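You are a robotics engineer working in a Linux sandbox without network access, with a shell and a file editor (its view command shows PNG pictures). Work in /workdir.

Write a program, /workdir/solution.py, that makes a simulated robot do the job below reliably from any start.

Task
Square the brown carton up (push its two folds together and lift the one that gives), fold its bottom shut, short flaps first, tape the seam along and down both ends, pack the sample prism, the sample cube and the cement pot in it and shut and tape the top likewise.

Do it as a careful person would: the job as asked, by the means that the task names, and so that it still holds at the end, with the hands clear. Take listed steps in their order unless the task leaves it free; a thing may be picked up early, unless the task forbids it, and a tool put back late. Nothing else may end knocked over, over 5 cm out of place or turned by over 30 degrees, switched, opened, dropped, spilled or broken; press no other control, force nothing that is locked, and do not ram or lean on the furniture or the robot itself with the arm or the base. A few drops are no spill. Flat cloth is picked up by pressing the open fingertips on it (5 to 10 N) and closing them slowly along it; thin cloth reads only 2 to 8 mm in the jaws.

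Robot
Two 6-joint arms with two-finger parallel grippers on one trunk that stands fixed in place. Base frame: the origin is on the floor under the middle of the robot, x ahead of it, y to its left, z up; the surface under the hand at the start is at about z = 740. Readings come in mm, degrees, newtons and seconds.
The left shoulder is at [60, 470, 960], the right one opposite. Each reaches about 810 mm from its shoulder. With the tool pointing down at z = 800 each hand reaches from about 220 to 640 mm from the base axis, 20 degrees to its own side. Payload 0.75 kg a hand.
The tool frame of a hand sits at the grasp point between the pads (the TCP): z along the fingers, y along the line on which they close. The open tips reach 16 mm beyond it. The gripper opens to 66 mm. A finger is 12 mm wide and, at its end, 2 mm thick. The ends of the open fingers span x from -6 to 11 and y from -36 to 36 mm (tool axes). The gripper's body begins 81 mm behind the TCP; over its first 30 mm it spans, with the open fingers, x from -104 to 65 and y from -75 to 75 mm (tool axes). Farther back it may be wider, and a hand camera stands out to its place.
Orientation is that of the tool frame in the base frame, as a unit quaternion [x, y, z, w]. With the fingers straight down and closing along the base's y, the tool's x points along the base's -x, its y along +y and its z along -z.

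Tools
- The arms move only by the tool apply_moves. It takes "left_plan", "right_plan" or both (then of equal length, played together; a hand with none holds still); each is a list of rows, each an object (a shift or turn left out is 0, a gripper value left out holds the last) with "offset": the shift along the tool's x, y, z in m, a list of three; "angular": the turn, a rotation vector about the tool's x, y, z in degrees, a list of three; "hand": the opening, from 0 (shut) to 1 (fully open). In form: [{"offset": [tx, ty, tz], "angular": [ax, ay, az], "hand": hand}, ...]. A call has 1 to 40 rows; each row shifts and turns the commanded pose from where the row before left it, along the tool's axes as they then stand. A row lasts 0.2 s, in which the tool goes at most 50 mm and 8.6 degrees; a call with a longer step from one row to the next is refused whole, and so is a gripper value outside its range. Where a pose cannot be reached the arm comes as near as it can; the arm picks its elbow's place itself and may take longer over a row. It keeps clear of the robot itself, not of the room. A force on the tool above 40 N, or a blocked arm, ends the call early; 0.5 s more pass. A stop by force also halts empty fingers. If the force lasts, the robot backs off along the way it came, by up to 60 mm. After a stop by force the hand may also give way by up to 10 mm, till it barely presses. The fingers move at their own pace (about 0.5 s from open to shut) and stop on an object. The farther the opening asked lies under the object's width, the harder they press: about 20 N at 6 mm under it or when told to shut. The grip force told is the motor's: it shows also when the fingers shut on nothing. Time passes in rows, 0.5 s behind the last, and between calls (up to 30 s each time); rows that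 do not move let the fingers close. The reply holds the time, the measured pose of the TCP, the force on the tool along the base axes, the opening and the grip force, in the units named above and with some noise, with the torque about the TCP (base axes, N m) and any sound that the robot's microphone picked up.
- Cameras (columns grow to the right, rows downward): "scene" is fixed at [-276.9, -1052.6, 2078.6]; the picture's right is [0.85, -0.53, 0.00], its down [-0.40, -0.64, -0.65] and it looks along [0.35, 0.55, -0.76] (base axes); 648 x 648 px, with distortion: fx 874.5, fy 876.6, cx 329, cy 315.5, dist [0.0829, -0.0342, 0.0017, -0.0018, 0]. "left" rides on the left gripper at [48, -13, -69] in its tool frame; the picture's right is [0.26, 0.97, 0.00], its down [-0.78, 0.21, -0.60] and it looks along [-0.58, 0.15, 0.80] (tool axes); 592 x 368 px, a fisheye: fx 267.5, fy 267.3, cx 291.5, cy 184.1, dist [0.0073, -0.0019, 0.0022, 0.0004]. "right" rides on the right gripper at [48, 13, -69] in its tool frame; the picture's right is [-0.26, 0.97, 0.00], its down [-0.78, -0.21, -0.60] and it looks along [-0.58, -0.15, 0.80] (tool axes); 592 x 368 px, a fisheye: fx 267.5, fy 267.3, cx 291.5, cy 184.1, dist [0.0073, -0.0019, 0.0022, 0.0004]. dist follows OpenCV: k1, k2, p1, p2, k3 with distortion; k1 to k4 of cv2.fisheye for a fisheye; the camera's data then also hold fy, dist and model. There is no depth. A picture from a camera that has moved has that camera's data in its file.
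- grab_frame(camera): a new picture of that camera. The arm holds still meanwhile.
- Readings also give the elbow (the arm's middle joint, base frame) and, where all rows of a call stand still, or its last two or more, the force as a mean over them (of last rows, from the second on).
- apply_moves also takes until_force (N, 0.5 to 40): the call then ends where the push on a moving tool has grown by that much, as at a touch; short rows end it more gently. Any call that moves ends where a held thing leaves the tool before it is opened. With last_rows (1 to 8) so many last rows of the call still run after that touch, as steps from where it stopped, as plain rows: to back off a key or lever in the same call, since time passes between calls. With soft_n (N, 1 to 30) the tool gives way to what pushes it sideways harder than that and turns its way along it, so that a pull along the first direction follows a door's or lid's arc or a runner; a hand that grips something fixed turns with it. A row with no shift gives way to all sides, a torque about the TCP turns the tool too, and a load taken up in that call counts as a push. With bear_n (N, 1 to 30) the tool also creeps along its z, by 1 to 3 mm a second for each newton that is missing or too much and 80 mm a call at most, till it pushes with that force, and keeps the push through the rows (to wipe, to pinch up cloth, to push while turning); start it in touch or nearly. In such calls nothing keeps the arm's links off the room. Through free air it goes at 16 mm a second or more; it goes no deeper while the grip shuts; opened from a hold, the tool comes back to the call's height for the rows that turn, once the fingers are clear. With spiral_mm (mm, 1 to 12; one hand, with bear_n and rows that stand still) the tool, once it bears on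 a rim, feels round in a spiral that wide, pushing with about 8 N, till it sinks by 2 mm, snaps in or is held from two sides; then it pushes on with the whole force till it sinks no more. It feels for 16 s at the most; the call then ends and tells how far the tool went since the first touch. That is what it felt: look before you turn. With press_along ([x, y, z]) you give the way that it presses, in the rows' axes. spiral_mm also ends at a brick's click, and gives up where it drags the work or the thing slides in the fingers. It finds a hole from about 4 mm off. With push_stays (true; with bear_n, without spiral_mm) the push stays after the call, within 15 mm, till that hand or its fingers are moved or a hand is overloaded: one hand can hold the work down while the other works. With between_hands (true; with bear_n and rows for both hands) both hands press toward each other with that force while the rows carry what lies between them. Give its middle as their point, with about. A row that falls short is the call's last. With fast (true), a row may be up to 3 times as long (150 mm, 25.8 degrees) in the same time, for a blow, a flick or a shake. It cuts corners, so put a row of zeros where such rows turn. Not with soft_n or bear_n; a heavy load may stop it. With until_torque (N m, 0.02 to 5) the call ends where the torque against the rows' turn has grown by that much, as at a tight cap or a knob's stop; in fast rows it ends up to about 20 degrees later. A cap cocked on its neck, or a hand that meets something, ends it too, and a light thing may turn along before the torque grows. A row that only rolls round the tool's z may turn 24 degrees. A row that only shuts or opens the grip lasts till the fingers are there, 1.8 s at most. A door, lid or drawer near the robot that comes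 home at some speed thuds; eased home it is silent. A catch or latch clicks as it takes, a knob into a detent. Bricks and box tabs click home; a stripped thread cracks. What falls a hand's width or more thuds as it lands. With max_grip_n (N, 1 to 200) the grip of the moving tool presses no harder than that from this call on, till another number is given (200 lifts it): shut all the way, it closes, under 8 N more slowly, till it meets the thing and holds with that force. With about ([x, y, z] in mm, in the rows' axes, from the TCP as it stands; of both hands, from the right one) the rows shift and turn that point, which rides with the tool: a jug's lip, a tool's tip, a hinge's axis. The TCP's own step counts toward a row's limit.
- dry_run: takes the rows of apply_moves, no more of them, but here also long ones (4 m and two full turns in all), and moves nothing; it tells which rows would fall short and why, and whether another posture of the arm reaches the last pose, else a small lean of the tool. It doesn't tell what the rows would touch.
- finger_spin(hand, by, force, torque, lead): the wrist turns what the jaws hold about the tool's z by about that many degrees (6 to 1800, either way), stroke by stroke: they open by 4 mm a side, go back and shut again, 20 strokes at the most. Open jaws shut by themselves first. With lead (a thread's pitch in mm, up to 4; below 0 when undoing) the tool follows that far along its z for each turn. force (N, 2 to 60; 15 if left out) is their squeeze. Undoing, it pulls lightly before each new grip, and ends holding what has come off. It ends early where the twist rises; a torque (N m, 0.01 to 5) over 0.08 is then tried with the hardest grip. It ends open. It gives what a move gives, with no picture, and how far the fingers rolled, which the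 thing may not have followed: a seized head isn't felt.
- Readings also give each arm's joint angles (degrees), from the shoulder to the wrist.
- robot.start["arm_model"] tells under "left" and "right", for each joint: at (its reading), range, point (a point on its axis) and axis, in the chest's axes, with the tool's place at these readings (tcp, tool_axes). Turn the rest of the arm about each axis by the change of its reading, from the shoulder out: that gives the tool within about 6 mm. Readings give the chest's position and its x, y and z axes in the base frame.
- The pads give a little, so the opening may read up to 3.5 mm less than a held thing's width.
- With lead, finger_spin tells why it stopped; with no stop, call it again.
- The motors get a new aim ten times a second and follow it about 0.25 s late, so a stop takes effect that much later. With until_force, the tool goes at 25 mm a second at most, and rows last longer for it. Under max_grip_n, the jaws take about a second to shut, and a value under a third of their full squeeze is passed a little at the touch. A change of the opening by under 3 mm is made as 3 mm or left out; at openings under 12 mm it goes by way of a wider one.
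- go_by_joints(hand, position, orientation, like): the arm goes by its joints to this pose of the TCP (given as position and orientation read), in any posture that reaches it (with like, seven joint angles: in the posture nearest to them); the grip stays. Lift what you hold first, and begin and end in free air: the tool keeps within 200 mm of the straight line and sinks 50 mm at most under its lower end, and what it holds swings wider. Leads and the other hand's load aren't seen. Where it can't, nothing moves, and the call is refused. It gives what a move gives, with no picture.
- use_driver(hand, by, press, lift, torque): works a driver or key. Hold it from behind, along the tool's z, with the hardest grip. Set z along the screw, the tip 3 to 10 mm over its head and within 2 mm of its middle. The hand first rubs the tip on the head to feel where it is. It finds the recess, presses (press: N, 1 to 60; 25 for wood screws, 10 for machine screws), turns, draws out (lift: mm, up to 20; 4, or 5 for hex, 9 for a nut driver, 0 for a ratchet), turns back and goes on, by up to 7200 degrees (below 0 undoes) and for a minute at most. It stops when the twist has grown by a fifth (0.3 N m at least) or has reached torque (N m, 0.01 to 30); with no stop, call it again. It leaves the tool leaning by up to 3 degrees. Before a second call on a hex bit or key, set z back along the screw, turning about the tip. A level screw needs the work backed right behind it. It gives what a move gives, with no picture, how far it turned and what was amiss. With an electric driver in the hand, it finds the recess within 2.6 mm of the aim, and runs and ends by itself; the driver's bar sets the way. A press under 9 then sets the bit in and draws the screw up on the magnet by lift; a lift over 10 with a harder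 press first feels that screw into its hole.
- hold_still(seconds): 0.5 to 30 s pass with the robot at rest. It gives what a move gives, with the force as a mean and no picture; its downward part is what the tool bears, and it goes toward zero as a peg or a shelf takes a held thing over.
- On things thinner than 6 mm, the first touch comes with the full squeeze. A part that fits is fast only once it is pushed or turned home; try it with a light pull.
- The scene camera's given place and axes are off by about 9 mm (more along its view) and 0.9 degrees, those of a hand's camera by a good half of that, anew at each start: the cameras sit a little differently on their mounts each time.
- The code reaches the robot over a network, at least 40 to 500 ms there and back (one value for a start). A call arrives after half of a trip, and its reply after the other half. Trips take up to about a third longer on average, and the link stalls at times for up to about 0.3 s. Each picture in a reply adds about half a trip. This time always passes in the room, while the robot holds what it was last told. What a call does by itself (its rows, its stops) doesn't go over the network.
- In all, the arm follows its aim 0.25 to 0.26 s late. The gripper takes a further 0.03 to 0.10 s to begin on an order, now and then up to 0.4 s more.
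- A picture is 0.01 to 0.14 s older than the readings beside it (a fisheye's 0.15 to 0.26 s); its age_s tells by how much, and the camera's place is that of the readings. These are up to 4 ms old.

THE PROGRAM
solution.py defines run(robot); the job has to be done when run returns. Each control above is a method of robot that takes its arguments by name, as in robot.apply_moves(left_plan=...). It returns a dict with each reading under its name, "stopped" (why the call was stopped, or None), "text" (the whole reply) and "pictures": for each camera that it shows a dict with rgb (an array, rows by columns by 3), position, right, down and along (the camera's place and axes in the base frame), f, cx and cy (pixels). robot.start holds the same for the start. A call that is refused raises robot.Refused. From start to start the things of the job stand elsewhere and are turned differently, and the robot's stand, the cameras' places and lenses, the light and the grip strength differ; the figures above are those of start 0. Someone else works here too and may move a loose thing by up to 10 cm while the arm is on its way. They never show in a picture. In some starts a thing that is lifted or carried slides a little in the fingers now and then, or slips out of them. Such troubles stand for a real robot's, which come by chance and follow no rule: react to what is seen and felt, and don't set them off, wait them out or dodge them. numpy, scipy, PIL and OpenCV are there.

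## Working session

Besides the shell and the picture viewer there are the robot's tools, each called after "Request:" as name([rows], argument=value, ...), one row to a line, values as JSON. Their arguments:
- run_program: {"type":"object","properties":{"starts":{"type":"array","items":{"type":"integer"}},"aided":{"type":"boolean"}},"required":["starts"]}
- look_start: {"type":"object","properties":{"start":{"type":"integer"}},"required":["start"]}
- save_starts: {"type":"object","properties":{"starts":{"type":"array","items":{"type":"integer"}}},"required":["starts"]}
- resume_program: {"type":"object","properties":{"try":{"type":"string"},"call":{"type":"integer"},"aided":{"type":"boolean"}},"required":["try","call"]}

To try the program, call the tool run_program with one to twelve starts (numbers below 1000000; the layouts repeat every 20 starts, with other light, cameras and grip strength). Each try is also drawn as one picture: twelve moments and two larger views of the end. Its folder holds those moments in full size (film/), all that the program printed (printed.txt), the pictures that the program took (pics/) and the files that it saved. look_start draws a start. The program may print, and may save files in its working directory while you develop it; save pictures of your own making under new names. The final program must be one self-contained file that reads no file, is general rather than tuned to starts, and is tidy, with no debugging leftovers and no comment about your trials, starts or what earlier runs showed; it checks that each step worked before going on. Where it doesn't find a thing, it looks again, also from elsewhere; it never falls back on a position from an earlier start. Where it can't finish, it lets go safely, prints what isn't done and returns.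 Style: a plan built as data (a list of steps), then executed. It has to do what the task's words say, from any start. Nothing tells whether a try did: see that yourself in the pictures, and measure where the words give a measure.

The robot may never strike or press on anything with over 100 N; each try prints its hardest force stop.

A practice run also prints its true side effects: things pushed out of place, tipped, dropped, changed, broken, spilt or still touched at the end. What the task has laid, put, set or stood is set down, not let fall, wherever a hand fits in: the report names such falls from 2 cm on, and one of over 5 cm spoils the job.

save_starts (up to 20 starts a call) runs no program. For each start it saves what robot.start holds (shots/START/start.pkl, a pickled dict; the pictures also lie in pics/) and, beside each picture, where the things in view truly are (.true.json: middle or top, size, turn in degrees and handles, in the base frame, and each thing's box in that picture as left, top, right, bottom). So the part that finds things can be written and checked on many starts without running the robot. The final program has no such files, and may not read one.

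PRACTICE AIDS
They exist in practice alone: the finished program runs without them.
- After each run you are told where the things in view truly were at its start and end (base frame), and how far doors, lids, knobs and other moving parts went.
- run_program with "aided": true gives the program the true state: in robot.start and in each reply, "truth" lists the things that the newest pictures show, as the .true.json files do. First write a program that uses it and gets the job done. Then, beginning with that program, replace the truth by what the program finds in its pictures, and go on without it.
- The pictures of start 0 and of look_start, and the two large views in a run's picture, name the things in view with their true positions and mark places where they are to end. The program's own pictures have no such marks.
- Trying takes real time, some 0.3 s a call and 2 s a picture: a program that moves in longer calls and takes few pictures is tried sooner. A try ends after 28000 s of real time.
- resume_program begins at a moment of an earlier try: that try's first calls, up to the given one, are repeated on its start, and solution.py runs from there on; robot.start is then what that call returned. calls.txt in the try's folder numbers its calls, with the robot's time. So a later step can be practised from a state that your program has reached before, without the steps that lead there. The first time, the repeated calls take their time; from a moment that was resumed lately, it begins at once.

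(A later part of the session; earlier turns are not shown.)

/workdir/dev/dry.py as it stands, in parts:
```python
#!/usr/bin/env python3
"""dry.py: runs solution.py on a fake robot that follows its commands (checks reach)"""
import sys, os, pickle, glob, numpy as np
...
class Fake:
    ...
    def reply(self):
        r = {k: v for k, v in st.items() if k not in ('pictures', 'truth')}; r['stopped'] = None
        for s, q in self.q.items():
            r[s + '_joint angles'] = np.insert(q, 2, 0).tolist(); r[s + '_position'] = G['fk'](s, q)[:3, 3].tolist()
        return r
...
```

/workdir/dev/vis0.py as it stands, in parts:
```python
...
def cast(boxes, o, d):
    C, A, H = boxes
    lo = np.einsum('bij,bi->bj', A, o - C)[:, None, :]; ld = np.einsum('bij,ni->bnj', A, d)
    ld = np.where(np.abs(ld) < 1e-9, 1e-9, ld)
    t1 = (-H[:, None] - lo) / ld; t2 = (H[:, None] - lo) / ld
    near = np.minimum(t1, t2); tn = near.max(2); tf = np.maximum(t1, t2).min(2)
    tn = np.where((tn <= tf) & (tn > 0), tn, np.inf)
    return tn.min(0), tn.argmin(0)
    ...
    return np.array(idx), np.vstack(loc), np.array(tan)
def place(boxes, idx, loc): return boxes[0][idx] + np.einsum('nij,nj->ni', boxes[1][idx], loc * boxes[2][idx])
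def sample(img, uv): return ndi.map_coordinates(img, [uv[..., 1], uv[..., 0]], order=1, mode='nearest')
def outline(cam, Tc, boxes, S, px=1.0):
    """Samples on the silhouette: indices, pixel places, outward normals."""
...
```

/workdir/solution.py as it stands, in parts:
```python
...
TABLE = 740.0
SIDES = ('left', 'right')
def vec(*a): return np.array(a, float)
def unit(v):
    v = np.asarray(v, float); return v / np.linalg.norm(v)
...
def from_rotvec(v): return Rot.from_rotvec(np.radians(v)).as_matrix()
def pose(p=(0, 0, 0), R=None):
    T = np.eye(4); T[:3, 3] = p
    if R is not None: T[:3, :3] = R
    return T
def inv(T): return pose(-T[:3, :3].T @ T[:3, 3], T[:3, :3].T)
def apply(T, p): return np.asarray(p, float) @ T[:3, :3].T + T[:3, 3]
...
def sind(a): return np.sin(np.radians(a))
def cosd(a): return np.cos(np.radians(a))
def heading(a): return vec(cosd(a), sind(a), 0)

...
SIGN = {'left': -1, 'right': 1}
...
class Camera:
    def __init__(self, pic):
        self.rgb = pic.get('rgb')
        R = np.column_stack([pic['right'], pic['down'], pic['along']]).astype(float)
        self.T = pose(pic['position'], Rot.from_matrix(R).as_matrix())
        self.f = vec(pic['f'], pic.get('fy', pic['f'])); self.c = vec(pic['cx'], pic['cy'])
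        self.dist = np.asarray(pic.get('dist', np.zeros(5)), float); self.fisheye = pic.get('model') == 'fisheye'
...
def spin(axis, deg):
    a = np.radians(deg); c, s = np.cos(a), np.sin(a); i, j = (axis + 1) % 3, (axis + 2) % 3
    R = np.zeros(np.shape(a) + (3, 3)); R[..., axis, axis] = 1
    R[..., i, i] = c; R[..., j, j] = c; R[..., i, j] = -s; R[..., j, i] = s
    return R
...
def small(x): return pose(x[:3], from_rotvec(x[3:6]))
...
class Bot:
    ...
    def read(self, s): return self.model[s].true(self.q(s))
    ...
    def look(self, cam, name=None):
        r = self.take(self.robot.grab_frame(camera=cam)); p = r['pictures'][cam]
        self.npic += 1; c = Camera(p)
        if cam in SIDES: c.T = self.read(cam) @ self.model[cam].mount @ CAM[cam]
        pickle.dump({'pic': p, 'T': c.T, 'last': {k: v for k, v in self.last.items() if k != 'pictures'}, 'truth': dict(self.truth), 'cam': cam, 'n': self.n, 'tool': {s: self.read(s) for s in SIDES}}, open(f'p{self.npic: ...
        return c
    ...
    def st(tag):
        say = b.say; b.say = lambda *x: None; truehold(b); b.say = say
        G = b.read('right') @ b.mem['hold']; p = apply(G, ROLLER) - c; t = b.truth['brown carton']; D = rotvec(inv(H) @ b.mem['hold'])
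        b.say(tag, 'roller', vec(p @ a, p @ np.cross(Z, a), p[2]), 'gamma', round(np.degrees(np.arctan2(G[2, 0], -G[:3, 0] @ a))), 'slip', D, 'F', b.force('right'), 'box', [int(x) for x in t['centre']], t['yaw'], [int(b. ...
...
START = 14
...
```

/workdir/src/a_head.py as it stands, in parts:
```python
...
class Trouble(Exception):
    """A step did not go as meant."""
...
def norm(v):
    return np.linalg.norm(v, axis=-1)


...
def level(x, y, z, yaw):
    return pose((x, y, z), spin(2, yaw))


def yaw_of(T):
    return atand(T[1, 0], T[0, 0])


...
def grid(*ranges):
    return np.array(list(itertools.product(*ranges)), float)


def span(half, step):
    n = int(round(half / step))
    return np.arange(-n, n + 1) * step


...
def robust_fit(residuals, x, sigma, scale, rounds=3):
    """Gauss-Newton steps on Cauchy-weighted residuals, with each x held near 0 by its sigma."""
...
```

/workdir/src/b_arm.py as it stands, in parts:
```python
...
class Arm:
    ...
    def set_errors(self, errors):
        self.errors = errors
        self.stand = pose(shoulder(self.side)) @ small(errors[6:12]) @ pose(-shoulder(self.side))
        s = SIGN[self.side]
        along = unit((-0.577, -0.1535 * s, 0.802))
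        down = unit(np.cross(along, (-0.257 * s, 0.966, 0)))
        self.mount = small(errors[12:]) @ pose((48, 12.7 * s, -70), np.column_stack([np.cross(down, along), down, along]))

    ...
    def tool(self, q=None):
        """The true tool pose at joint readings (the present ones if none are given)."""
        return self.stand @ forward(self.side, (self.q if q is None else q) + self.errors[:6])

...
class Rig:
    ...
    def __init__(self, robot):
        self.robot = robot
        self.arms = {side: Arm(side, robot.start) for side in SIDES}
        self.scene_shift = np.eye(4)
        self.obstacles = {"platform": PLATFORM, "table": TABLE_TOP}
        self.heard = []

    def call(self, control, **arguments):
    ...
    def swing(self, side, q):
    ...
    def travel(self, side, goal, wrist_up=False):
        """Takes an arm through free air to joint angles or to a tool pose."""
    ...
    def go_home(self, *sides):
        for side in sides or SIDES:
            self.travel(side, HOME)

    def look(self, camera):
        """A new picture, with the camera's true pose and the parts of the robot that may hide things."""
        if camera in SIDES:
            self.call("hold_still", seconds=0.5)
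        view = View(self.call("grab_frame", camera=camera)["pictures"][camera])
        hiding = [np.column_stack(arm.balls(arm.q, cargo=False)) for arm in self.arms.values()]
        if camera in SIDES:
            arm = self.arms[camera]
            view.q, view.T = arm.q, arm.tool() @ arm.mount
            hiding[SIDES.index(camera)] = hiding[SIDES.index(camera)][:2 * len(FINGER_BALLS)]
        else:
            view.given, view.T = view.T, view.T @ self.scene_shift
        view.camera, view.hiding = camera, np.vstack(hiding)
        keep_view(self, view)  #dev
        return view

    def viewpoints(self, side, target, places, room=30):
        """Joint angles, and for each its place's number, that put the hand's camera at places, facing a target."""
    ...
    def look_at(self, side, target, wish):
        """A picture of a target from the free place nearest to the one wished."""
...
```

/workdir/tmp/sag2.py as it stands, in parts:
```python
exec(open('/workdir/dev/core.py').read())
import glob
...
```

```bash
cd /workdir/src && cat > c_vision.py <<'E'
# -------------------------------------------------------------------------------------- vision

class View:
    """A picture with its camera; each tint is an image that is high on things of that colour."""

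    def __init__(self, picture):
        R = np.column_stack([picture["right"], picture["down"], picture["along"]]).astype(float)
        self.T = pose(picture["position"], Rotation.from_matrix(R).as_matrix())
        self.focal = vec(picture["f"], picture.get("fy", picture["f"]))
        self.centre = vec(picture["cx"], picture["cy"])
        self.dist = np.asarray(picture.get("dist", np.zeros(5)), float)
        self.fisheye = picture.get("model") == "fisheye"
        self.hiding = np.zeros((0, 4))
        self.rgb = np.asarray(picture["rgb"])
        self.size = vec(self.rgb.shape[1], self.rgb.shape[0])
        self.tints = {}

    def tint(self, name):
        if name not in self.tints:
            red, green, blue = cv2.split(cv2.GaussianBlur(self.rgb.astype(np.float32), (0, 0), 0.6))
            total = red + green + blue + 20
            self.tints[name] = {"brown": lambda: (red - blue) / total,
                                "orange": lambda: np.maximum((red - blue) / total - 0.15, 0),
                                "blue": lambda: np.maximum((blue - red) / total, 0),
                                "red": lambda: np.maximum((red - green) / total - 0.05, 0),
                                "grey": lambda: 0.5 * np.log(total),
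                                "light": lambda: total / np.percentile(total, 75)}[name]()
        return self.tints[name]

    def sample(self, name, uv):
        return ndimage.map_coordinates(self.tint(name), [uv[..., 1], uv[..., 0]], order=1, mode="nearest")

    def lens(self, P):
        """Pixels of points in the camera's frame."""
        k = self.dist
        if self.fisheye:
            r = np.maximum(norm(P[..., :2]), 1e-9)
            t = np.minimum(np.arctan2(r, P[..., 2]), 1.6)
            t2 = t * t
            scale = t * (1 + t2 * (k[0] + t2 * (k[1] + t2 * (k[2] + t2 * k[3])))) / r
            return P[..., :2] * scale[..., None] * self.focal + self.centre
        x, y = np.moveaxis(P[..., :2] / np.maximum(P[..., 2:], 1e-6), -1, 0)
        r2 = np.minimum(x * x + y * y, 1.2)
        scale = 1 + r2 * (k[0] + r2 * (k[1] + r2 * k[4]))
        return np.stack([x * scale + 2 * k[2] * x * y + k[3] * (r2 + 2 * x * x),
                         y * scale + k[2] * (r2 + 2 * y * y) + 2 * k[3] * x * y], -1) * self.focal + self.centre

    def project(self, points):
        return self.lens(apply(inv(self.T), points))

    def rays(self, uv):
        flat, k = (uv - self.centre) / self.focal, self.dist
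        if self.fisheye:
            t = r = np.maximum(norm(flat), 1e-9)
            for _ in range(5):
                t2 = t * t
                t = r / (1 + t2 * (k[0] + t2 * (k[1] + t2 * (k[2] + t2 * k[3]))))
            P = np.column_stack([flat * (np.sin(t) / r)[:, None], np.cos(t)])
        else:
            P = np.column_stack([flat, np.ones(len(flat))])
            for _ in range(6):
                P[:, :2] -= (self.lens(P) - uv) / self.focal
        return unit(P) @ self.T[:3, :3].T

    def framed(self, uv, border=4):
        return ((uv > border) & (uv < self.size - 1 - border)).all(-1)

    def sees(self, points):
        """Which points lie in the picture and are not hidden by the robot."""
        offset, balls = points - self.T[:3, 3], self.hiding[:, :3] - self.T[:3, 3]
        depth = unit(offset) @ balls.T
        hidden = ((balls ** 2).sum(1) - depth ** 2 < self.hiding[:, 3] ** 2) & (depth > 0) & (depth < norm(offset)[..., None] + 5)
        return self.framed(self.project(points)) & ~hidden.any(-1)


class Solid:
    """A thing's shape as tinted boxes."""

    def __init__(self, frames, halves, tints):
        self.frames, self.halves, self.tints = np.array(frames), np.array(halves, float), np.array(tints)

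    def __add__(self, other):
        return Solid([*self.frames, *other.frames], [*self.halves, *other.halves], [*self.tints, *other.tints])

    def at(self, T):
        return Solid(T @ self.frames, self.halves, self.tints)

    def points(self, box, local):
        return np.einsum("nij,nj->ni", self.frames[box, :3, :3], local) + self.frames[box, :3, 3]

    def edge_points(self, step):
        """Points along the boxes' edges: each one's box, its place there and its edge's axis."""
        found = []
        for box, half in enumerate(self.halves):
            for axis in range(3):
                count = int(2 * half[axis] / step + 0.4)
                along = (np.arange(count) + 0.5) / max(count, 1) * 2 - 1
                for corner in itertools.product((-1, 1), repeat=2):
                    local = np.insert(np.tile(vec(*corner), (count, 1)), axis, along, axis=1) * half
                    found.append(np.column_stack([[box] * count, local, [axis] * count]))
        found = np.vstack(found)
        return found[:, 0].astype(int), found[:, 1:4], found[:, 4].astype(int)

    def cast(self, origin, rays):
        """Distance to, and number of, the first box that each ray meets."""
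        R = self.frames[:, :3, :3]
        start = np.einsum("bij,bi->bj", R, origin - self.frames[:, :3, 3])[:, None]
        way = rays @ R + 1e-12
        a, b = (-self.halves[:, None] - start) / way, (self.halves[:, None] - start) / way
        enter, leave = np.minimum(a, b).max(2), np.maximum(a, b).min(2)
        enter = np.where((enter <= leave) & (enter > 0), enter, np.inf)
        return enter.min(0), enter.argmin(0)


def block(centre, half, tint, yaw=0):
    return Solid([level(*centre, yaw)], [half], [tint])


def drum(centre, radius, half_height, tint, strips=12):
    half = (radius * cosd(90 / strips) * 1.004, radius * sind(90 / strips) * 1.004, half_height)
    return Solid([level(*centre, 180 * i / strips) for i in range(strips)], [half] * strips, [tint] * strips)


Outline = namedtuple("Outline", "box local uv normal")


def pick(outline, which):
    return Outline(*(field[which] for field in outline))


def outline_in(view, solid, step=8):
    """The edge points at which a tint ends in the picture, with their outward normals there."""
    box, local, axis = solid.edge_points(step)
    points = solid.points(box, local)
    uv = view.project(points)
    tangent = unit(view.project(points + solid.frames[box, :3, axis]) - uv)
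    line = Outline(box, local, uv, np.column_stack([-tangent[:, 1], tangent[:, 0]]))
    depth, origin = norm(points - view.T[:3, 3]), view.T[:3, 3]
    keep = view.sees(points) & (solid.cast(origin, unit(points - origin))[0] > depth - 1) & (solid.tints[box] != "")
    line = pick(line, keep)

    def own(pixels):
        distance, hit = solid.cast(origin, view.rays(line.uv + pixels * line.normal))
        return np.isfinite(distance) & (solid.tints[hit] == solid.tints[line.box])

    ahead, behind = ~own(0.2) & ~own(4) & own(-2), ~own(-0.2) & ~own(-4) & own(2)
    line.normal[behind] *= -1
    return pick(line, ahead ^ behind)


def steps_across(view, solid, line, uv, width):
    """How much each outline point's tint falls across pixels uv (..., points, 2); 0 by the dark robot."""
    fall = np.zeros(uv.shape[:-1])
    for tint in set(solid.tints[line.box]):
        own = solid.tints[line.box] == tint
        inner, outer = (uv[..., own, :] + s * width * line.normal[own] for s in (-1, 1))
        step = view.sample(tint, inner) - view.sample(tint, outer)
        if tint == "grey":
            step = 2 * np.abs(step)
        lit = view.sample("light", uv[..., own, :] + (width + 2) * line.normal[own]) > 0.36
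        fall[..., own] = step * (lit | (tint in ("orange", "blue", "red")))
    return fall * view.framed(uv)


def match_edges(view, solid, reach, step=8):
    """The outline points that have an edge within reach, moved onto it; and how many were sought."""
    line = outline_in(view, solid, step)
    offsets = span(reach + 0.5, 0.5)
    fall = steps_across(view, solid, line, line.uv + offsets[:, None, None] * line.normal, 1.5)
    best = np.argmax(fall * (1 - 0.3 * np.abs(offsets) / reach)[:, None], 0)
    inner = np.clip(best, 1, len(offsets) - 2)
    a, b, c = (fall[inner + k, np.arange(len(best))] for k in (-1, 0, 1))
    offset = offsets[inner] + 0.5 * np.clip((a - c) / (2 * (a - 2 * b + c) - 1e-9), -1, 1)
    found = (b > 0.06) & (a > 0) & (c > 0) & (best == inner)
    sought = view.sample("light", line.uv + 3.5 * line.normal) > 0.36
    return pick(line._replace(uv=line.uv + offset[:, None] * line.normal), found), int((found | sought).sum())


def sweep(views, solid, moves, width=4):
    """Of many rigid moves of a solid, the one that lays its outline best on the pictures."""
    score = np.zeros(len(moves))
    for view in views:
        line = outline_in(view, solid, 12)
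        line = pick(line, slice(None, None, 1 + len(line.box) // 90))
        uv = view.project(apply(moves, solid.points(line.box, line.local)))
        score += np.clip(steps_across(view, solid, line, uv, width), -0.05, 0.13).sum(1)
    return moves[np.argmax(score)]


Fit = namedtuple("Fit", "x share count matches")


def fit(views, shape, sigma, reaches=(9, 6, 4, 3), step=8):
    """The parameters x that lay shape(x) on the pictures' edges, and the share of its outline that then fits."""
    x, sigma = np.zeros(len(sigma)), np.asarray(sigma, float)

    def misses(x):
        solid = shape(x)
        return np.concatenate([((view.project(solid.points(m.box, m.local)) - m.uv) * m.normal).sum(1)
                               for view, m in zip(views, matches)])

    for reach in reaches:
        matches, sought = zip(*(match_edges(view, shape(x), reach, step) for view in views))
        x = robust_fit(misses, x, sigma, max(1.0, reach / 3))
    count = int((np.abs(misses(x)) < 1.6).sum())
    return Fit(x, count / max(sum(sought), 1), count, matches)


class TopView:
    """Pictures laid flat on a level plane: rows run along x, columns along y."""

    def __init__(self, x_range, y_range, cell):
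        self.cell, self.xs, self.ys = cell, np.arange(*x_range, cell), np.arange(*y_range, cell)

    def lay(self, view, name, z):
        """A tint on the plane at height z, and where the view really shows that plane."""
        points = np.stack(np.meshgrid(self.xs, self.ys, [z], indexing="ij"), -1)[:, :, 0]
        uv = view.project(points)
        coarse = view.sees(points[::3, ::3]).repeat(3, 0).repeat(3, 1)[:len(self.xs), :len(self.ys)]
        return view.sample(name, uv), coarse & view.framed(uv) & (view.sample("light", uv) > 0.25)

    def votes(self, views, name, z, threshold):
        """From -1 to 1: how surely the plane at z has a tint above a threshold."""
        total, weight = 0, 0
        for view in views:
            tint, shown = self.lay(view, name, z)
            total, weight = total + shown * np.clip((tint - threshold) / 0.04, -1, 1), weight + shown
        return (total / (weight + 0.5)).astype(np.float32)

    def kernel(self, yaw, size, weigh):
        """weigh(u, v) on cells round the middle, in axes turned by yaw."""
        x, y = np.meshgrid(span(size, self.cell), span(size, self.cell), indexing="ij")
        return weigh(x * cosd(yaw) + y * sind(yaw), y * cosd(yaw) - x * sind(yaw)).astype(np.float32)

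    def respond(self, image, yaw, size, weigh):
        return cv2.filter2D(image, -1, self.kernel(yaw, size, weigh), borderType=cv2.BORDER_CONSTANT)

    def best(self, yaws, score_at):
        """Score, x, y and yaw of the highest point of the maps score_at(yaw)."""
        peaks = []
        for yaw in yaws:
            score = score_at(yaw)
            i, j = np.unravel_index(np.argmax(score), score.shape)
            peaks.append((float(score[i, j]), self.xs[i], self.ys[j], yaw))
        return max(peaks)


def rectangle(u, v, half_u, half_v):
    return (np.abs(u) <= half_u) & (np.abs(v) <= half_v)


def contrast(inside, around):
    """A kernel that gives 1 where all inside votes yes and all around votes no."""
    around = around & ~inside
    return 0.5 * inside / inside.sum() - 0.5 * around / around.sum()


E
cat > d_things.py <<'E'
# -------------------------------------------------------------------------------------- things

# The carton's frame sits in its middle: x toward the right wall, y toward the far wall, z along
# the tube. Walls and flaps are listed near, right, far, left.
HALF_LONG, HALF_WIDE, BOARD, FLAP = 120.0, 85.0, 3.5, 86.2
HINGES = vec(55.5, 52, 55.5, 52)
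FLAT = 2.2                                              # the angle between the walls of the flat carton
OPEN, SHUT = np.zeros(4), np.full(4, 90.0)


def carton_shape(shear, upper=OPEN, lower=OPEN):
    wide = HALF_WIDE * heading(shear)
    corners = np.array([-HALF_LONG * X - wide, HALF_LONG * X - wide, HALF_LONG * X + wide, -HALF_LONG * X + wide])
    sides = np.roll(corners, -1, 0) - corners
    inward = np.cross(Z, unit(sides))
    walls = pose(corners + sides / 2 - inward * BOARD / 2, np.stack([unit(sides), inward, np.tile(Z, (4, 1))], -1))
    frames, halves = [walls], [np.column_stack([norm(sides) / 2, [BOARD / 2] * 4, HINGES])]
    for end, angles in ((1, upper), (-1, lower)):
        frames.append(walls @ pose(end * HINGES[:, None] * Z, spin(0, -end * angles)) @ pose(end * FLAP / 2 * Z))
        halves.append(np.column_stack([norm(sides) / 2 - 2.5, [BOARD / 2] * 4, [FLAP / 2] * 4]))
    return Solid(np.vstack(frames), np.vstack(halves), ["brown"] * 12)


def lying_carton(sheet, shear):
    """The carton's frame as it lies; `sheet` is on the table under its lowest wall, x toward the right fold."""
    return sheet @ pose((HALF_WIDE * cosd(shear), 0, BOARD + HALF_WIDE * sind(shear)), spin(0, 90))


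def lying_shape(sheet, shear=FLAT):
    return carton_shape(shear).at(lying_carton(sheet, shear))


def nudged(T, x):
    """A level pose moved by x[0], x[1] on the table and turned by x[2] about its own origin."""
    return pose(T[:3, 3] + (x[0], x[1], 0), spin(2, x[2]) @ T[:3, :3])


def table_moves(T, reach, step, turn, turn_step):
    """Rigid moves of a thing at T over the table."""
    x = grid(span(reach, step), span(reach, step), span(turn, turn_step))
    return pose(T[:3, 3] + x * (1, 1, 0), spin(2, x[:, 2])) @ pose(-T[:3, 3])


def find_sheet(views):
    """Roughly where the flat carton lies."""
    plane = TopView((0, 800), (-700, 400), 6)
    brown = plane.votes(views, "brown", TABLE + 5, 0.14)
    score, x, y, yaw = plane.best(range(-180, 0, 3), lambda yaw: plane.respond(
        brown, yaw, 300, lambda u, v: contrast(rectangle(u, v, 205, 142), rectangle(u, v, 235, 172))))
    log('sheet score', score)  #dev
    if score < 0.25:
        raise Trouble("the flat carton is not to be seen")
    return level(x, y, TABLE, yaw) @ pose(-HALF_WIDE * X)


class Calibration:
    """Finds the errors of arms and cameras, and the flat carton's pose, from sights of its outline."""

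    def __init__(self, rig, sheet):
        self.rig, self.guess, self.sheet, self.sights = rig, sheet, sheet, []
        self.x = np.zeros(45)
        self.sigma = np.r_[ERROR_SPREAD, ERROR_SPREAD, 9, 9, 14, 1, 1, 1, 40, 40, 6]

    def add(self, view):
        """Takes a picture in, if the carton's outline is found in it."""
        solid = lying_shape(self.sheet)
        eye = pose(view.T[:3, 3], view.T[:3, :3])
        reach = 9 if view.fisheye else 2.5
        turns = grid(span(reach, reach / 10), span(reach, reach / 10), span(6, 3))
        solid = solid.at(sweep([view], solid, eye @ pose(NONE, from_rotvec(turns)) @ inv(eye)))
        found = fit([view], lambda x: solid.at(eye @ small(x) @ inv(eye)), (15, 15, 15, 4, 4, 4), (14, 10, 6, 4, 3))
        log('  sight', view.camera, found.count, round(found.share, 2))  #dev
        if found.share < 0.7 or found.count < 40:
            return False
        m = found.matches[0]
        self.sights.append((view, apply(inv(self.sheet), lying_shape(self.sheet).points(m.box, m.local)), m))
        for scale in (20, 4, 1):
            self.x = robust_fit(self.misses, self.x, self.sigma, scale, 2)
        self.install(self.x)
        return True

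    def install(self, x):
        for arm, errors in zip(self.rig.arms.values(), (x[:18], x[18:36])):
            if not np.array_equal(errors, arm.errors):
                arm.set_errors(errors)
        self.rig.scene_shift, self.sheet = small(x[36:42]), nudged(self.guess, x[42:])

    def update(self, view):
        """Gives a picture its camera's pose by the errors as now known."""
        arm = self.rig.arms.get(view.camera)
        view.T = arm.tool(view.q) @ arm.mount if arm else view.given @ self.rig.scene_shift
        return view

    def misses(self, x):
        self.install(x)
        return np.concatenate([((self.update(view).project(apply(self.sheet, points)) - m.uv) * m.normal).sum(1)
                               for view, points, m in self.sights])

    def agreement(self):
        """The share of its edge points that the worst picture has in accord with the rest."""
        close = np.abs(self.misses(self.x)) < 2
        ends = np.cumsum([len(points) for _, points, _ in self.sights])
        log('  agreement', np.array([c.mean() for c in np.split(close, ends[:-1])]), 'rms', np.sqrt(np.mean(np.minimum(self.misses(self.x) ** 2, 9))))  #dev
        return min(part.mean() for part in np.split(close, ends[:-1]))

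    def postures(self, side):
        """Joint angles from which a hand sees the carton, each as unlike the earlier ones as can be."""
        middle = apply(self.sheet, (HALF_WIDE + 50 * SIGN[side], 0, 0))
        places = middle + grid(span(210, 70), span(280, 70), (200, 270, 340))
        places = places[(norm(places - middle) < 400) & (norm(places - middle) > 240)]
        q, _ = self.rig.viewpoints(side, middle, places, room=45)
        q = q[(np.abs(q[:, 3]) < 115) & (np.abs(q[:, 5]) < 150)]
        weights = vec(2, 2, 1.5, 1, 1, 0.6)
        novelty = norm((q - HOME) * weights)
        chosen = q[np.argmin(novelty)]
        while True:
            yield chosen
            novelty = np.minimum(novelty, norm((q - chosen) * weights))
            chosen = q[np.argmax(novelty)]


E
cat > e_job.py <<'E'
# ----------------------------------------------------------------------------------------- job

class Job:
    """What is known of the things, and the steps that the plan is made of."""

    def __init__(self, robot):
        self.rig = Rig(robot)
        self.left, self.right = self.rig.arms.values()
        self.sheet = None

    def calibrate(self):
        rig = self.rig
        rig.obstacles["unknown"] = (pose((650, 0, 870)), vec(200, 900, 140))
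        for side, arm in rig.arms.items():
            rig.swing(side, arm.q - (0, 12, 0, 0, 0, 0))
        rig.go_home()
        views = [rig.look("scene")]
        for side in SIDES:
            views.append(rig.look_at(side, vec(380, -180 - 60 * SIGN[side], TABLE), vec(300, -180 - 150 * SIGN[side], 1180)))
            rig.go_home(side)
        sheet = find_sheet(views[:1] * 2 + views)
        truth_sheet(rig, sheet, 'rough')  #dev
        far = apply(sheet, grid((-120, 290), (142,), (0,)))[:, 0].max()
        rig.obstacles["unknown"] = (pose((far + 300, -250, 870)), vec(300, 350, 140))
        rig.obstacles["low things"] = (pose((500, 0, TABLE)), vec(500, 900, 60))
        calibration = Calibration(rig, sheet)
        for view in views:
            calibration.add(calibration.update(view))
        for side in SIDES:
            good = 0
            for q in itertools.islice(calibration.postures(side), 18):
                try:
                    rig.travel(side, q)
                except Trouble:
                    continue
                good += calibration.add(rig.look(side))
                if good == 10:
                    break
            rig.go_home(side)
        calibration.agreement()
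        self.sheet = calibration.sheet
        truth_sheet(rig, self.sheet, 'fine')  #dev
        log('errors', self.left.errors, self.right.errors, calibration.x[36:])  #dev

    def survey(self):
        rig = self.rig
        rig.look("scene")
        for target, wish in (((330, 60), (250, 60)), ((330, 240), (250, 260)), ((540, 240), (430, 260)), ((560, 60), (420, 100)), ((430, 150), (330, 150))):
            rig.look_at("left", vec(*target, TABLE), vec(*wish, 1060))
        rig.go_home("left")
        for target, wish in (((450, -560), (350, -500)), ((450, -640), (400, -720)), ((700, -200), (350, -300))):
            rig.look_at("right", vec(*target, TABLE), vec(*wish, 1080))
        rig.go_home("right")


E
cat > f_plan.py <<'E'
Step = namedtuple("Step", "name action")
PLAN = [
    Step("calibrate", Job.calibrate),
    Step("survey", Job.survey),
]


def run(robot):
    job = Job(robot)
    for number, step in enumerate(PLAN):
        if skip_step(job, number, step): continue  #dev
        step.action(job)
E
cat > ../dev/patch.py <<'E'


# ---- development only
import pickle, traceback, time as _time
np.set_printoptions(precision=2, suppress=True, linewidth=220)
DEV = dict(n=0, truth={}, states=[], views=[], calls=[], out=None, clock=0)
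def log(*a):
    if DEV['out'] is None: DEV['out'] = open('log.txt', 'w')
    print(f"[{DEV['n']}]", *[round(float(x), 2) if isinstance(x, (float, np.floating)) else x for x in a], file=DEV['out']); DEV['out'].flush()
def take_truth(reply):
    for t in reply.get('truth') or []: DEV['truth'][t['name'].replace('brown carton ', '')] = dict(t, time=DEV['n'])
def record(rig, control, r):
    DEV['n'] += 1; take_truth(r); DEV['clock'] = r.get('clock', DEV['clock'])
    extra = {k: str(v)[:130] for k, v in r.items() if k not in ('text', 'truth', 'pictures', 'clock', 'taken', 'arm_model', 'stops so far') and not k.startswith(('left_', 'right_', 'chest', 'stopped in')) and 'allow a turn' not in k and v is not None}
    if extra: log('  !', extra)
    DEV['last'] = {k: v for k, v in r.items() if k not in ('pictures', 'truth')} if 'left_width' in r else DEV.get('last')
def keep_view(rig, view):
    view.n = DEV['n']
    DEV['views'].append({k: v for k, v in vars(view).items() if k not in ('rgb', 'tints')} | dict(truth=dict(DEV['truth']), step=DEV.get('step'), tools={s: a.tool() for s, a in rig.arms.items()}))
def true(name):
    t = DEV['truth'].get(name)
    return t and dict(t, age=DEV['n'] - t['time'])
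def truth_sheet(rig, sheet, tag):
    t = true('brown carton'); log(tag, 'sheet', sheet[:2, 3], yaw_of(sheet), t and ('true', t['centre'][:2], t['yaw'], t['age']))
def state_of(job):
    return dict(job={k: v for k, v in vars(job).items() if k not in ('rig', 'left', 'right')}, rig={k: v for k, v in vars(job.rig).items() if k not in ('robot', 'arms')}, arms={s: dict(vars(a)) for s, a in job.rig.arms.items()}, n=DEV['n'], truth=DEV['truth'])
def restore(job, st):
    vars(job).update(st['job']); vars(job.rig).update(st['rig']); DEV['n'] = st['n']; DEV['truth'] = st['truth']
    for s, a in job.rig.arms.items(): vars(a).update(st['arms'][s])
def mark(job, name):
    DEV['states'].append((name, DEV['n'], pickle.dumps(state_of(job))))
def skip_step(job, number, step):
    DEV['job'] = job
    if 'RESUME' in globals() and not DEV.get('resumed'):
        if step.name != RESUME[0]: return True
        DEV['resumed'] = True; restore(job, pickle.loads(RESUME[2]))
    if DEV.get('stopped'): return True
    DEV['step'] = step.name; mark(job, step.name); log('=====', step.name, 'clock', int(DEV['clock']), 'cpu', int(_time.process_time()))
    if step.name == globals().get('UNTIL'): DEV['stopped'] = True; return True
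_run = run
def run(robot):
    take_truth(robot.start)
    try: _run(robot)
    except Exception:
        log(traceback.format_exc()); print(traceback.format_exc()[-400:])
    if 'job' in DEV: mark(DEV['job'], 'end')
    log('end clock', int(DEV['clock']), 'cpu', int(_time.process_time()))
    pickle.dump({k: DEV[k] for k in ('states', 'views')}, open('dev.pkl', 'wb'))
E
cat > ../dev/build <<'E'
#!/usr/bin/env python3
"""build [final] [from TRY[:START] STEP] [until STEP] [extra FILE]"""
import sys, glob, os, pickle, re
os.chdir('/workdir'); a = sys.argv[1:]
src = ''.join(open(f).read() for f in sorted(glob.glob('src/[a-z]_*.py')))
if 'final' in a: src = ''.join(l for l in src.splitlines(True) if not l.rstrip().endswith('#dev'))
else:
    src += open('dev/patch.py').read()
    if 'extra' in a: src += open('dev/' + a[a.index('extra') + 1]).read()
    if 'from' in a:
        t, step = a[a.index('from') + 1:][:2]; t = t.split(':')
        d = glob.glob(f'runs/{int(t[0]):03d}_start{t[1] if len(t) > 1 else "*"}')[0]
        s = [s for s in pickle.load(open(d + '/dev.pkl', 'rb'))['states'] if s[0].startswith(step)][-1]
        name = a[a.index('as') + 1] if 'as' in a else s[0]
        src += f'RESUME = {(name, s[1], s[2])!r}\n'; print(d, 'call', s[1], s[0])
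    if 'until' in a: src += f"UNTIL = [s.name for s in PLAN if s.name.startswith({a[a.index('until') + 1]!r})][0]\n"
compile(src, 'solution.py', 'exec'); open('solution.py', 'w').write(src)
E
chmod +x ../dev/build
cat > ../dev/lib.py <<'E'
"""exec this: the program's names, plus loaders for the views of a try"""
import glob, os, json, pickle
exec(''.join(open(f).read() for f in sorted(glob.glob('/workdir/src/[a-z]_*.py'))) + open('/workdir/dev/patch.py').read())
def log(*a): print(*[round(float(x), 2) if isinstance(x, (float, np.floating)) else x for x in a]) if VERBOSE[0] else None
VERBOSE = [True]
def folder(t, s=None): return glob.glob(f'/workdir/runs/{int(t):03d}_start{"*" if s is None else s}')[0]
class NoRobot:
    class Refused(Exception): pass
    start = pickle.load(open('/workdir/shots/0/start.pkl', 'rb'))
def load(d, step='end'):
    D = pickle.load(open(d + '/dev.pkl', 'rb')); job = Job(NoRobot)
    restore(job, pickle.loads([s for s in D['states'] if s[0].startswith(step)][-1][2]))
    files = sorted(glob.glob(d + '/pics/*.png'), key=lambda f: int(os.path.basename(f).split('_')[0]))
    files = files[len(files) - len(D['views']):]; views = []
    for e, f in zip(D['views'], files):
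        assert e['camera'] in os.path.basename(f), (e['camera'], f)
        v = View.__new__(View); vars(v).update(e); v.tints = {}; v.rgb = cv2.imread(f)[:, :, ::-1].copy(); views.append(v)
    return job, views
def draw(v, solid=None, matches=None, balls=False):
    im = v.rgb[:, :, ::-1].copy()
    if solid is not None:
        for p in outline_in(v, solid, 5).uv: cv2.circle(im, tuple(np.round(p * 4).astype(int)), 3, (0, 255, 0), -1, cv2.LINE_AA, 2)
    if matches is not None:
        for p in matches.uv: cv2.circle(im, tuple(np.round(p).astype(int)), 1, (0, 0, 255), -1)
    if balls:
        g = grid(range(6, im.shape[1], 8), range(6, im.shape[0], 8)); s = v.sees(v.T[:3, 3] + v.rays(g) * 1500)
        for p in g[~s]: cv2.circle(im, tuple(p.astype(int)), 1, (255, 0, 255), -1)
    cv2.putText(im, f'{v.n} {v.camera[0]}', (4, 16), 0, .5, (0, 255, 255), 1)
    return im
def montage(ims, cols=3, scale=1.0, name='s'):
    ims = [cv2.resize(i, None, fx=scale * min(1, 368 / i.shape[0] if i.shape[0] == 648 else 1), fy=scale * min(1, 368 / i.shape[0] if i.shape[0] == 648 else 1), interpolation=cv2.INTER_AREA) for i in ims]
    h, w = max(i.shape[0] for i in ims), max(i.shape[1] for i in ims); out = np.zeros((h * -(-len(ims) // cols), w * min(cols, len(ims)), 3), np.uint8)
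    for k, i in enumerate(ims): out[k // cols * h:k // cols * h + i.shape[0], k % cols * w:k % cols * w + i.shape[1]] = i if i.ndim == 3 else i[..., None]
    cv2.imwrite(f'/workdir/tmp/{name}.png', out)
E
cd /workdir
dev/build && cat > tmp/t.py <<'E'
exec(open('/workdir/dev/lib.py').read())
import time
class Fake:
    class Refused(Exception): pass
    def __init__(s,S): s.start=pickle.load(open(f'/workdir/shots/{S}/start.pkl','rb')); s.r={k:v for k,v in s.start.items() if k!='pictures'}
    def go_by_joints(s,hand,position,orientation,like): s.r=dict(s.r); s.r[hand+'_joint angles']=like; return s.r
    def hold_still(s,seconds): return s.r
    def grab_frame(s,camera): return s.start
for S in range(20):
    r=Fake(S); rig=Rig(r); v=rig.look('scene'); t=time.time()
    try:
        sh=find_sheet([v]); c=Calibration(rig,sh); c.add(v); print(S,sh[:2,3],yaw_of(sh),c.sheet[:2,3],yaw_of(c.sheet),round(time.time()-t,1), [round(a.tool()[2,3]) for a in rig.arms.values()])
    except Trouble as e: print(S,e)
E
python3 tmp/t.py | paste - - - | cut -c1-200
```

```text
sheet score 0.22	0 the flat carton is not to be seen	sheet score 0.58
  sight scene 173 0.99	1 [ 403.43 -172.35] -66.0 [ 407.17 -167.19] -65.25136364580108 0.6 [1038, 1009]	sheet score 0.42
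  sight scene 103 0.69	2 [296.27 -91.16] -108.0 [296.27 -91.16] -108.0 0.5 [1031, 1032]	sheet score 0.36
  sight scene 114 0.93	3 [307.55 -87.12] -87.0 [293.08 -88.53] -86.07591165013737 0.4 [1055, 1078]	sheet score 0.5
  sight scene 164 0.98	4 [381.41 -90.26] -63.0 [388.6  -89.45] -64.08822643031644 0.4 [1023, 957]	sheet score 0.33
  sight scene 138 1.0	5 [ 289.43 -136.35] -66.0 [ 287.35 -154.39] -66.56770499076832 0.6 [1051, 1062]	sheet score 0.26
  sight scene 152 0.91	6 [398.59 -60.26] -117.0 [393.4  -66.97] -118.53392018748991 0.5 [987, 1065]	sheet score 0.28
  sight scene 133 0.69	7 [ 321.12 -153.47] -84.0 [ 321.12 -153.47] -84.0 0.4 [994, 1069]	sheet score 0.26
  sight scene 127 0.85	8 [ 314.88 -213.47] -96.00000000000001 [ 317.72 -222.67] -95.37512538321091 0.5 [979, 1051]	sheet score 0.42
  sight scene 173 0.99	9 [ 373.71 -154.71] -57.00000000000001 [ 370.6  -159.46] -56.52033436440917 0.5 [1051, 1081]	sheet score 0.41
  sight scene 168 1.0	10 [ 393.12 -231.47] -84.0 [ 380.77 -224.83] -83.6257738763083 0.5 [998, 1029]	sheet score 0.55
  sight scene 160 0.99	11 [ 445.3  -148.05] -99.0 [ 445.51 -155.34] -98.4308454400149 0.6 [1048, 1074]	sheet score 0.1
12 the flat carton is not to be seen	sheet score 0.18	13 the flat carton is not to be seen
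sheet score 0.25	  sight scene 121 1.0	14 [ 396. -147.] -90.0 [ 389.4  -161.73] -89.41110518039022 0.4 [983, 992]
sheet score 0.42	  sight scene 128 1.0	15 [364.45 -87.12] -93.0 [357.24 -85.64] -91.87248092329774 0.5 [1051, 993]
sheet score 0.64	  sight scene 220 1.0	16 [ 402. -117.] -90.0 [ 402.56 -116.41] -89.8837570852122 0.5 [1060, 1087]
sheet score 0.32	  sight scene 188 0.98	17 [ 359.54 -158.65] -69.0 [ 350.42 -147.37] -70.8219688843245 0.3 [1085, 1029]
sheet score 0.54	  sight scene 159 0.94	18 [ 382.  -113.9] -105.00000000000001 [ 381.46 -119.85] -106.19177671043808 0.3 [1068, 983]
sheet score 0.17	19 the flat carton is not to be seen	
```

```bash
cd /workdir; python3 - <<'E'
import re
s=open('src/c_vision.py').read()
s=s.replace('''        self.tints = {}

    def tint(self, name):
        if name not in self.tints:
            red, green, blue = cv2.split(cv2.GaussianBlur(self.rgb.astype(np.float32), (0, 0), 0.6))
''','''        self.gains = np.ones(3)
        self.tints = {}

    def table_gains(self):
        """The colour gains that make the table, which fills most of a wide picture, neutral."""
        points = grid(range(220, 760, 12), range(-680, 300, 12), (TABLE,))
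        column, row = self.project(points[self.sees(points)]).astype(int).T
        colours = self.rgb[row, column] + 1.0
        colours = colours[colours.sum(1) > 0.6 * np.percentile(colours.sum(1), 75)]
        shares = colours / colours.mean(1, keepdims=True)
        warmth = shares[:, 0] - shares[:, 2]
        return 1 / np.median(shares[warmth < np.percentile(warmth, 15) + 0.2], 0) if len(shares) > 50 else np.ones(3)

    def tint(self, name):
        if name not in self.tints:
            red, green, blue = cv2.split(cv2.GaussianBlur((self.rgb * self.gains).astype(np.float32), (0, 0), 0.6))
''')
open('src/c_vision.py','w').write(s)
s=open('src/b_arm.py').read()
s=s.replace('''        view.camera, view.hiding = camera, np.vstack(hiding)
''','''        view.camera, view.hiding = camera, np.vstack(hiding)
        if camera not in self.gains:
            self.gains[camera] = view.table_gains()
        view.gains = self.gains[camera]
''').replace('''        self.heard = []
''','''        self.gains = {}
        self.heard = []
''')
open('src/b_arm.py','w').write(s)
s=open('src/d_things.py').read()
s=s.replace('TABLE + 5, 0.14)','TABLE + 5, 0.09)')
open('src/d_things.py','w').write(s)
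E
cat >> tmp/t.py <<'E'
    o=[]
    for cam in ('scene','right'):
        v=rig.look(cam); p=apply(c.sheet,grid(range(-80,250,20),range(-100,100,20),(5,))); p=p[v.sees(p)]
        if len(p): uv=v.project(p); o+=[v.gains,np.median(v.sample('brown',uv)),np.median(v.sample('light',uv))]
    log('   ',*o)
E
python3 tmp/t.py | paste - - - - | sed 's/\(\.[0-9][0-9]\)[0-9]*/\1/g' | cut -c1-220
```

```text
sheet score 0.28	  sight scene 73 0.75	0 [ 282.46 -140.65] -111.0 [ 285.28 -113.28] -108.77 0.6 [1061, 1020]	    [0.96 0.98 1.06] 0.02 0.48 [0.99 0.98 1.03] 0.14 0.72
sheet score 0.62	  sight scene 173 0.99	1 [ 403.43 -172.35] -66.0 [ 407.17 -167.23] -65.25 0.4 [1038, 1009]	    [0.95 0.98 1.08] 0.14 0.78 [0.99 0.97 1.04] 0.14 0.77
sheet score 0.49	  sight scene 103 0.69	2 [296.27 -91.16] -108.0 [296.27 -91.16] -108.0 0.3 [1031, 1032]	    [0.95 1.   1.05] 0.14 0.65 [0.97 1.   1.03] 0.14 0.73
sheet score 0.59	  sight scene 114 0.91	3 [307.55 -87.12] -87.0 [293.07 -88.54] -86.07 0.4 [1055, 1078]	    [0.99 0.98 1.04] 0.14 0.7 [0.87 1.01 1.17] 0.14 0.73
sheet score 0.62	  sight scene 164 0.98	4 [381.41 -90.26] -63.0 [388.57 -89.48] -64.09 0.3 [1023, 957]	    [0.97 0.97 1.07] 0.14 0.75 [1.   0.97 1.04] 0.14 0.79
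sheet score 0.57	  sight scene 138 1.0	5 [ 295.43 -142.35] -66.0 [ 288.03 -154.88] -66.61 0.3 [1051, 1062]	    [0.99 0.99 1.03] 0.14 0.71 [0.98 0.98 1.04] 0.14 0.7
sheet score 0.6	  sight scene 152 0.91	6 [398.59 -60.26] -117.0 [393.4  -66.97] -118.53 0.3 [987, 1065]	    [1.01 0.98 1.  ] 0.14 0.8 [1.04 0.99 0.98] 0.14 0.84
sheet score 0.45	  sight scene 132 0.68	7 [ 310.7  -148.05] -81.0 [ 310.7  -148.05] -81.0 0.3 [994, 1069]	    [0.99 0.98 1.03] 0.14 0.73 [1.03 0.97 1.  ] 0.14 0.82
sheet score 0.61	  sight scene 127 0.85	8 [ 314.88 -213.47] -96.00 [ 317.93 -223.17] -95.35 0.3 [979, 1051]	    [1.01 0.98 1.01] 0.14 0.81 [0.99 0.97 1.05] 0.14 0.72
sheet score 0.59	  sight scene 173 0.99	9 [ 373.71 -160.71] -57.00 [ 370.62 -159.96] -56.53 0.3 [1051, 1081]	    [0.98 0.98 1.04] 0.14 0.73 [0.99 0.99 1.02] 0.14 0.82
sheet score 0.58	  sight scene 168 1.0	10 [ 393.12 -231.47] -84.0 [ 380.75 -224.81] -83.62 0.3 [998, 1029]	    [0.97 0.99 1.03] 0.14 0.84 [0.97 0.98 1.05] 0.14 0.75
sheet score 0.55	  sight scene 160 0.99	11 [ 445.3  -148.05] -99.0 [ 445.53 -155.37] -98.43 0.3 [1048, 1074]	    [0.94 0.99 1.08] 0.14 0.72 [1.   0.98 1.02] 0.14 0.81
sheet score 0.43	  sight scene 98 0.77	12 [ 304.  -221.9] -105.00 [ 283.56 -233.4 ] -102.09 0.3 [976, 1052]	    [1.05 0.97 0.99] 0.13 0.67 [0.97 0.98 1.05] 0.14 0.73
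sheet score 0.61	  sight scene 172 1.0	13 [452.27 -97.16] -108.0 [454.38 -94.54] -108.43 0.5 [979, 1083]	    [1.03 0.98 0.99] 0.14 0.76 [1.03 0.98 0.99] 0.13 0.85
sheet score 0.49	  sight scene 122 1.0	14 [ 391.55 -147.12] -87.0 [ 386.44 -161.36] -89.32 0.5 [983, 992]	    [0.99 0.98 1.03] 0.14 0.81 [0.96 0.99 1.06] 0.14 0.77
sheet score 0.42	  sight scene 128 1.0	15 [364.45 -87.12] -93.0 [357.03 -85.64] -91.87 0.4 [1051, 993]	    [0.94 0.99 1.08] 0.14 0.79 [0.97 0.98 1.06] 0.14 0.8
sheet score 0.64	  sight scene 220 1.0	16 [ 402. -117.] -90.0 [ 402.64 -116.43] -89.88 0.5 [1060, 1087]	    [0.93 0.98 1.11] 0.14 0.77 [0.93 0.99 1.1 ] 0.14 0.79
sheet score 0.56	  sight scene 188 0.98	17 [ 359.54 -158.65] -69.0 [ 350.43 -147.39] -70.82 0.5 [1085, 1029]	    [0.98 0.99 1.03] 0.13 0.91 [0.98 0.99 1.03] 0.14 0.81
sheet score 0.6	  sight scene 159 0.94	18 [ 382.  -113.9] -105.00 [ 381.45 -119.79] -106.19 0.4 [1068, 983]	    [0.96 0.98 1.07] 0.14 0.69 [0.95 0.98 1.07] 0.14 0.74
sheet score 0.56	  sight scene 206 1.0	19 [ 522. -195.] -90.0 [ 525.13 -199.88] -91.59 0.5 [956, 999]	    [1.03 0.99 0.98] 0.14 0.78 [1.03 0.99 0.98] 0.14 0.76
```

```bash
cd /workdir; sed -i 's/TABLE + 5, 0.09)/TABLE + 5, 0.075)/' src/d_things.py; sed -i 's/found = (b > 0.06)/found = (b > 0.05)/' src/c_vision.py; dev/build; cat > dev/lg <<'E'
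#!/bin/bash
# lg TRY [START]: log of a try
cat /workdir/runs/$(printf %03d $1)_start${2:-*}/log.txt
E
```

```text
(no output)
```

Request:
run_program(starts=[0], aided=true)

```text
start 0: the program ran to its end; ended at 239 s after 189 calls; force stops 0; side effects: none; picture: runs/063_start0/film.png
truly, at the start (base frame, mm): brown carton middle [299.0, -120.0, 742.0], turned -108.0 degrees; sample prism middle [467.0, 183.0, 760.0], turned -58.0 degrees; brown carton inside top [252.0, -104.0, 828.0], turned -108.0 degrees; sample cube middle [293.0, 56.0, 765.0], turned 89.0 degrees; cement pot middle [257.0, 182.0, 763.0], turned 11.0 degrees; brown carton back top flap middle [339.0, -312.0, 752.0], turned to 0.0 degrees (shut 90.0, open 0.0); brown carton front top flap middle [393.0, -151.0, 742.0], turned to 0.0 degrees (shut 90.0, open 0.0); brown carton left top flap middle [400.0, -116.0, 749.0], turned to 0.0 degrees (shut 90.0, open 0.0); brown carton back wall middle [246.0, -281.0, 752.0], turned to 178.0 degrees (shut 90.0, open 0.0); brown carton right top flap middle [325.0, -344.0, 745.0], turned to -0.0 degrees (shut 90.0, open 0.0); brown carton left wall middle [310.0, -86.0, 749.0], turned to 2.0 degrees (shut 90.0, open 0.0); leaflet middle [604.0, -163.0, 873.0], turned -86.0 degrees; brown carton right wall middle [235.0, -315.0, 745.0], turned to 2.0 degrees (shut 90.0, open 0.0); brown carton back bottom flap middle [152.0, -250.0, 752.0], turned to 0.0 degrees (shut 90.0, open 0.0); brown carton front bottom flap middle [205.0, -89.0, 742.0], turned to 0.0 degrees (shut 90.0, open 0.0); brown carton left bottom flap middle [220.0, -57.0, 749.0], turned to 0.0 degrees (shut 90.0, open 0.0)
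truly, at the end (base frame, mm): brown carton middle [299.0, -120.0, 742.0], turned -108.0 degrees; sample prism middle [467.0, 183.0, 760.0], turned -58.0 degrees; brown carton inside top [252.0, -104.0, 828.0], turned -108.0 degrees; sample cube middle [293.0, 56.0, 765.0], turned 89.0 degrees; cement pot middle [257.0, 182.0, 763.0], turned 11.0 degrees; blue tape gun middle [386.0, -588.0, 769.0], turned -15.0 degrees; brown carton right top flap middle [325.0, -344.0, 745.0], turned to -0.0 degrees (shut 90.0, open 0.0); brown carton back top flap middle [339.0, -312.0, 752.0], turned to 0.0 degrees (shut 90.0, open 0.0)
truly, parts that move: brown carton back top flap turns from 90 (shut) to 0 (open) degrees: 0 at the start, 0 to 0 on the way, 0 at the end; brown carton front top flap turns from 90 (shut) to 0 (open) degrees: 0 at the start, 0 to 0 on the way, 0 at the end; brown carton left top flap turns from 90 (shut) to 0 (open) degrees: 0 at the start, 0 to 0 on the way, 0 at the end; brown carton back wall turns from 90 (shut) to 0 (open) degrees: 178 at the start, 178 to 178 on the way, 178 at the end; brown carton right top flap turns from 90 (shut) to 0 (open) degrees: -0 at the start, -0 to -0 on the way, -0 at the end; brown carton left wall turns from 90 (shut) to 0 (open) degrees: 2 at the start, 2 to 2 on the way, 2 at the end; brown carton right wall turns from 90 (shut) to 0 (open) degrees: 2 at the start, 2 to 2 on the way, 2 at the end; brown carton back bottom flap turns from 90 (shut) to 0 (open) degrees: 0 at the start, 0 to 0 on the way, 0 at the end
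```

```bash
cd /workdir; dev/lg 63 | grep -v sight | cut -c1-400; dev/lg 63 | grep sight | awk '{printf "%s:%s/%s ", substr($3,1,1),$4,$5}'; cat > tmp/t.py <<'E'
exec(open('/workdir/dev/lib.py').read())
job,V=load(folder(63)); print(len(V))
montage([draw(v,lying_shape(job.sheet),balls=True) for v in [V[i] for i in (4,6,9,15,18,-9,-8,-7,-6,-5,-3,-1)]],4,.8)
E
python3 tmp/t.py
```

```text
[0] ===== calibrate clock 0 cpu 0
[16] sheet score 0.52
[16] rough sheet [ 299.67 -142.86] -102.0 ('true', [299.0, -120.0], -108.0, 7)
[78] refused go_by_joints it found no way there; nothing moved
[79] refused go_by_joints it found no way there; nothing moved
[79] refused go_by_joints it found no way there; nothing moved
[79] refused go_by_joints it found no way there; nothing moved
[80] refused go_by_joints it found no way there; nothing moved
[80] refused go_by_joints it found no way there; nothing moved
[92] refused go_by_joints it found no way there; nothing moved
[92] refused go_by_joints it found no way there; nothing moved
[92] refused go_by_joints it found no way there; nothing moved
[97] refused go_by_joints it found no way there; nothing moved
[98] refused go_by_joints it found no way there; nothing moved
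[98] refused go_by_joints it found no way there; nothing moved
[146]   agreement [1.   1.   1.   1.   1.   0.99 1.   0.96 0.99 1.   0.92 1.   1.   0.97 1.   1.   0.96] rms 0.49
[146] fine sheet [ 295.2  -120.61] -107.93 ('true', [299.0, -120.0], -108.0, 0)
[146] errors [-0.13 -0.09 -0.13 -0.06  2.27  0.2   0.13 -0.3  -2.4  -0.04 -0.01  0.02 -2.02  0.22  2.76 -0.48  0.12 -0.01] [ 0.66  0.18  0.49 -1.9   0.21  4.01 -0.08  0.07  4.06 -0.11 -0.17  0.04 -1.64 -0.61  7.85 -0.1  -0.15  0.25] [ 0.    0.    0.    0.    0.    0.   -4.48 22.25 -5.93]
[146] ===== survey clock 206 cpu 17
[177] end clock 238 cpu 19
s:77/0.66 l:81/1.0 r:89/0.99 l:90/0.74 l:96/1.0 l:72/0.63 l:69/0.84 l:102/0.96 l:72/0.52 l:86/0.66 l:54/0.98 l:71/0.73 l:71/0.97 l:57/0.77 l:61/0.73 l:89/0.77 r:99/0.9 r:74/0.51 r:58/0.61 r:37/0.37 r:107/0.69 r:73/0.86 r:60/0.61 r:74/0.77 r:100/0.99 r:85/0.62 r:43/0.57 r:65/0.68 r:71/0.79 r:70/0.59 39
```

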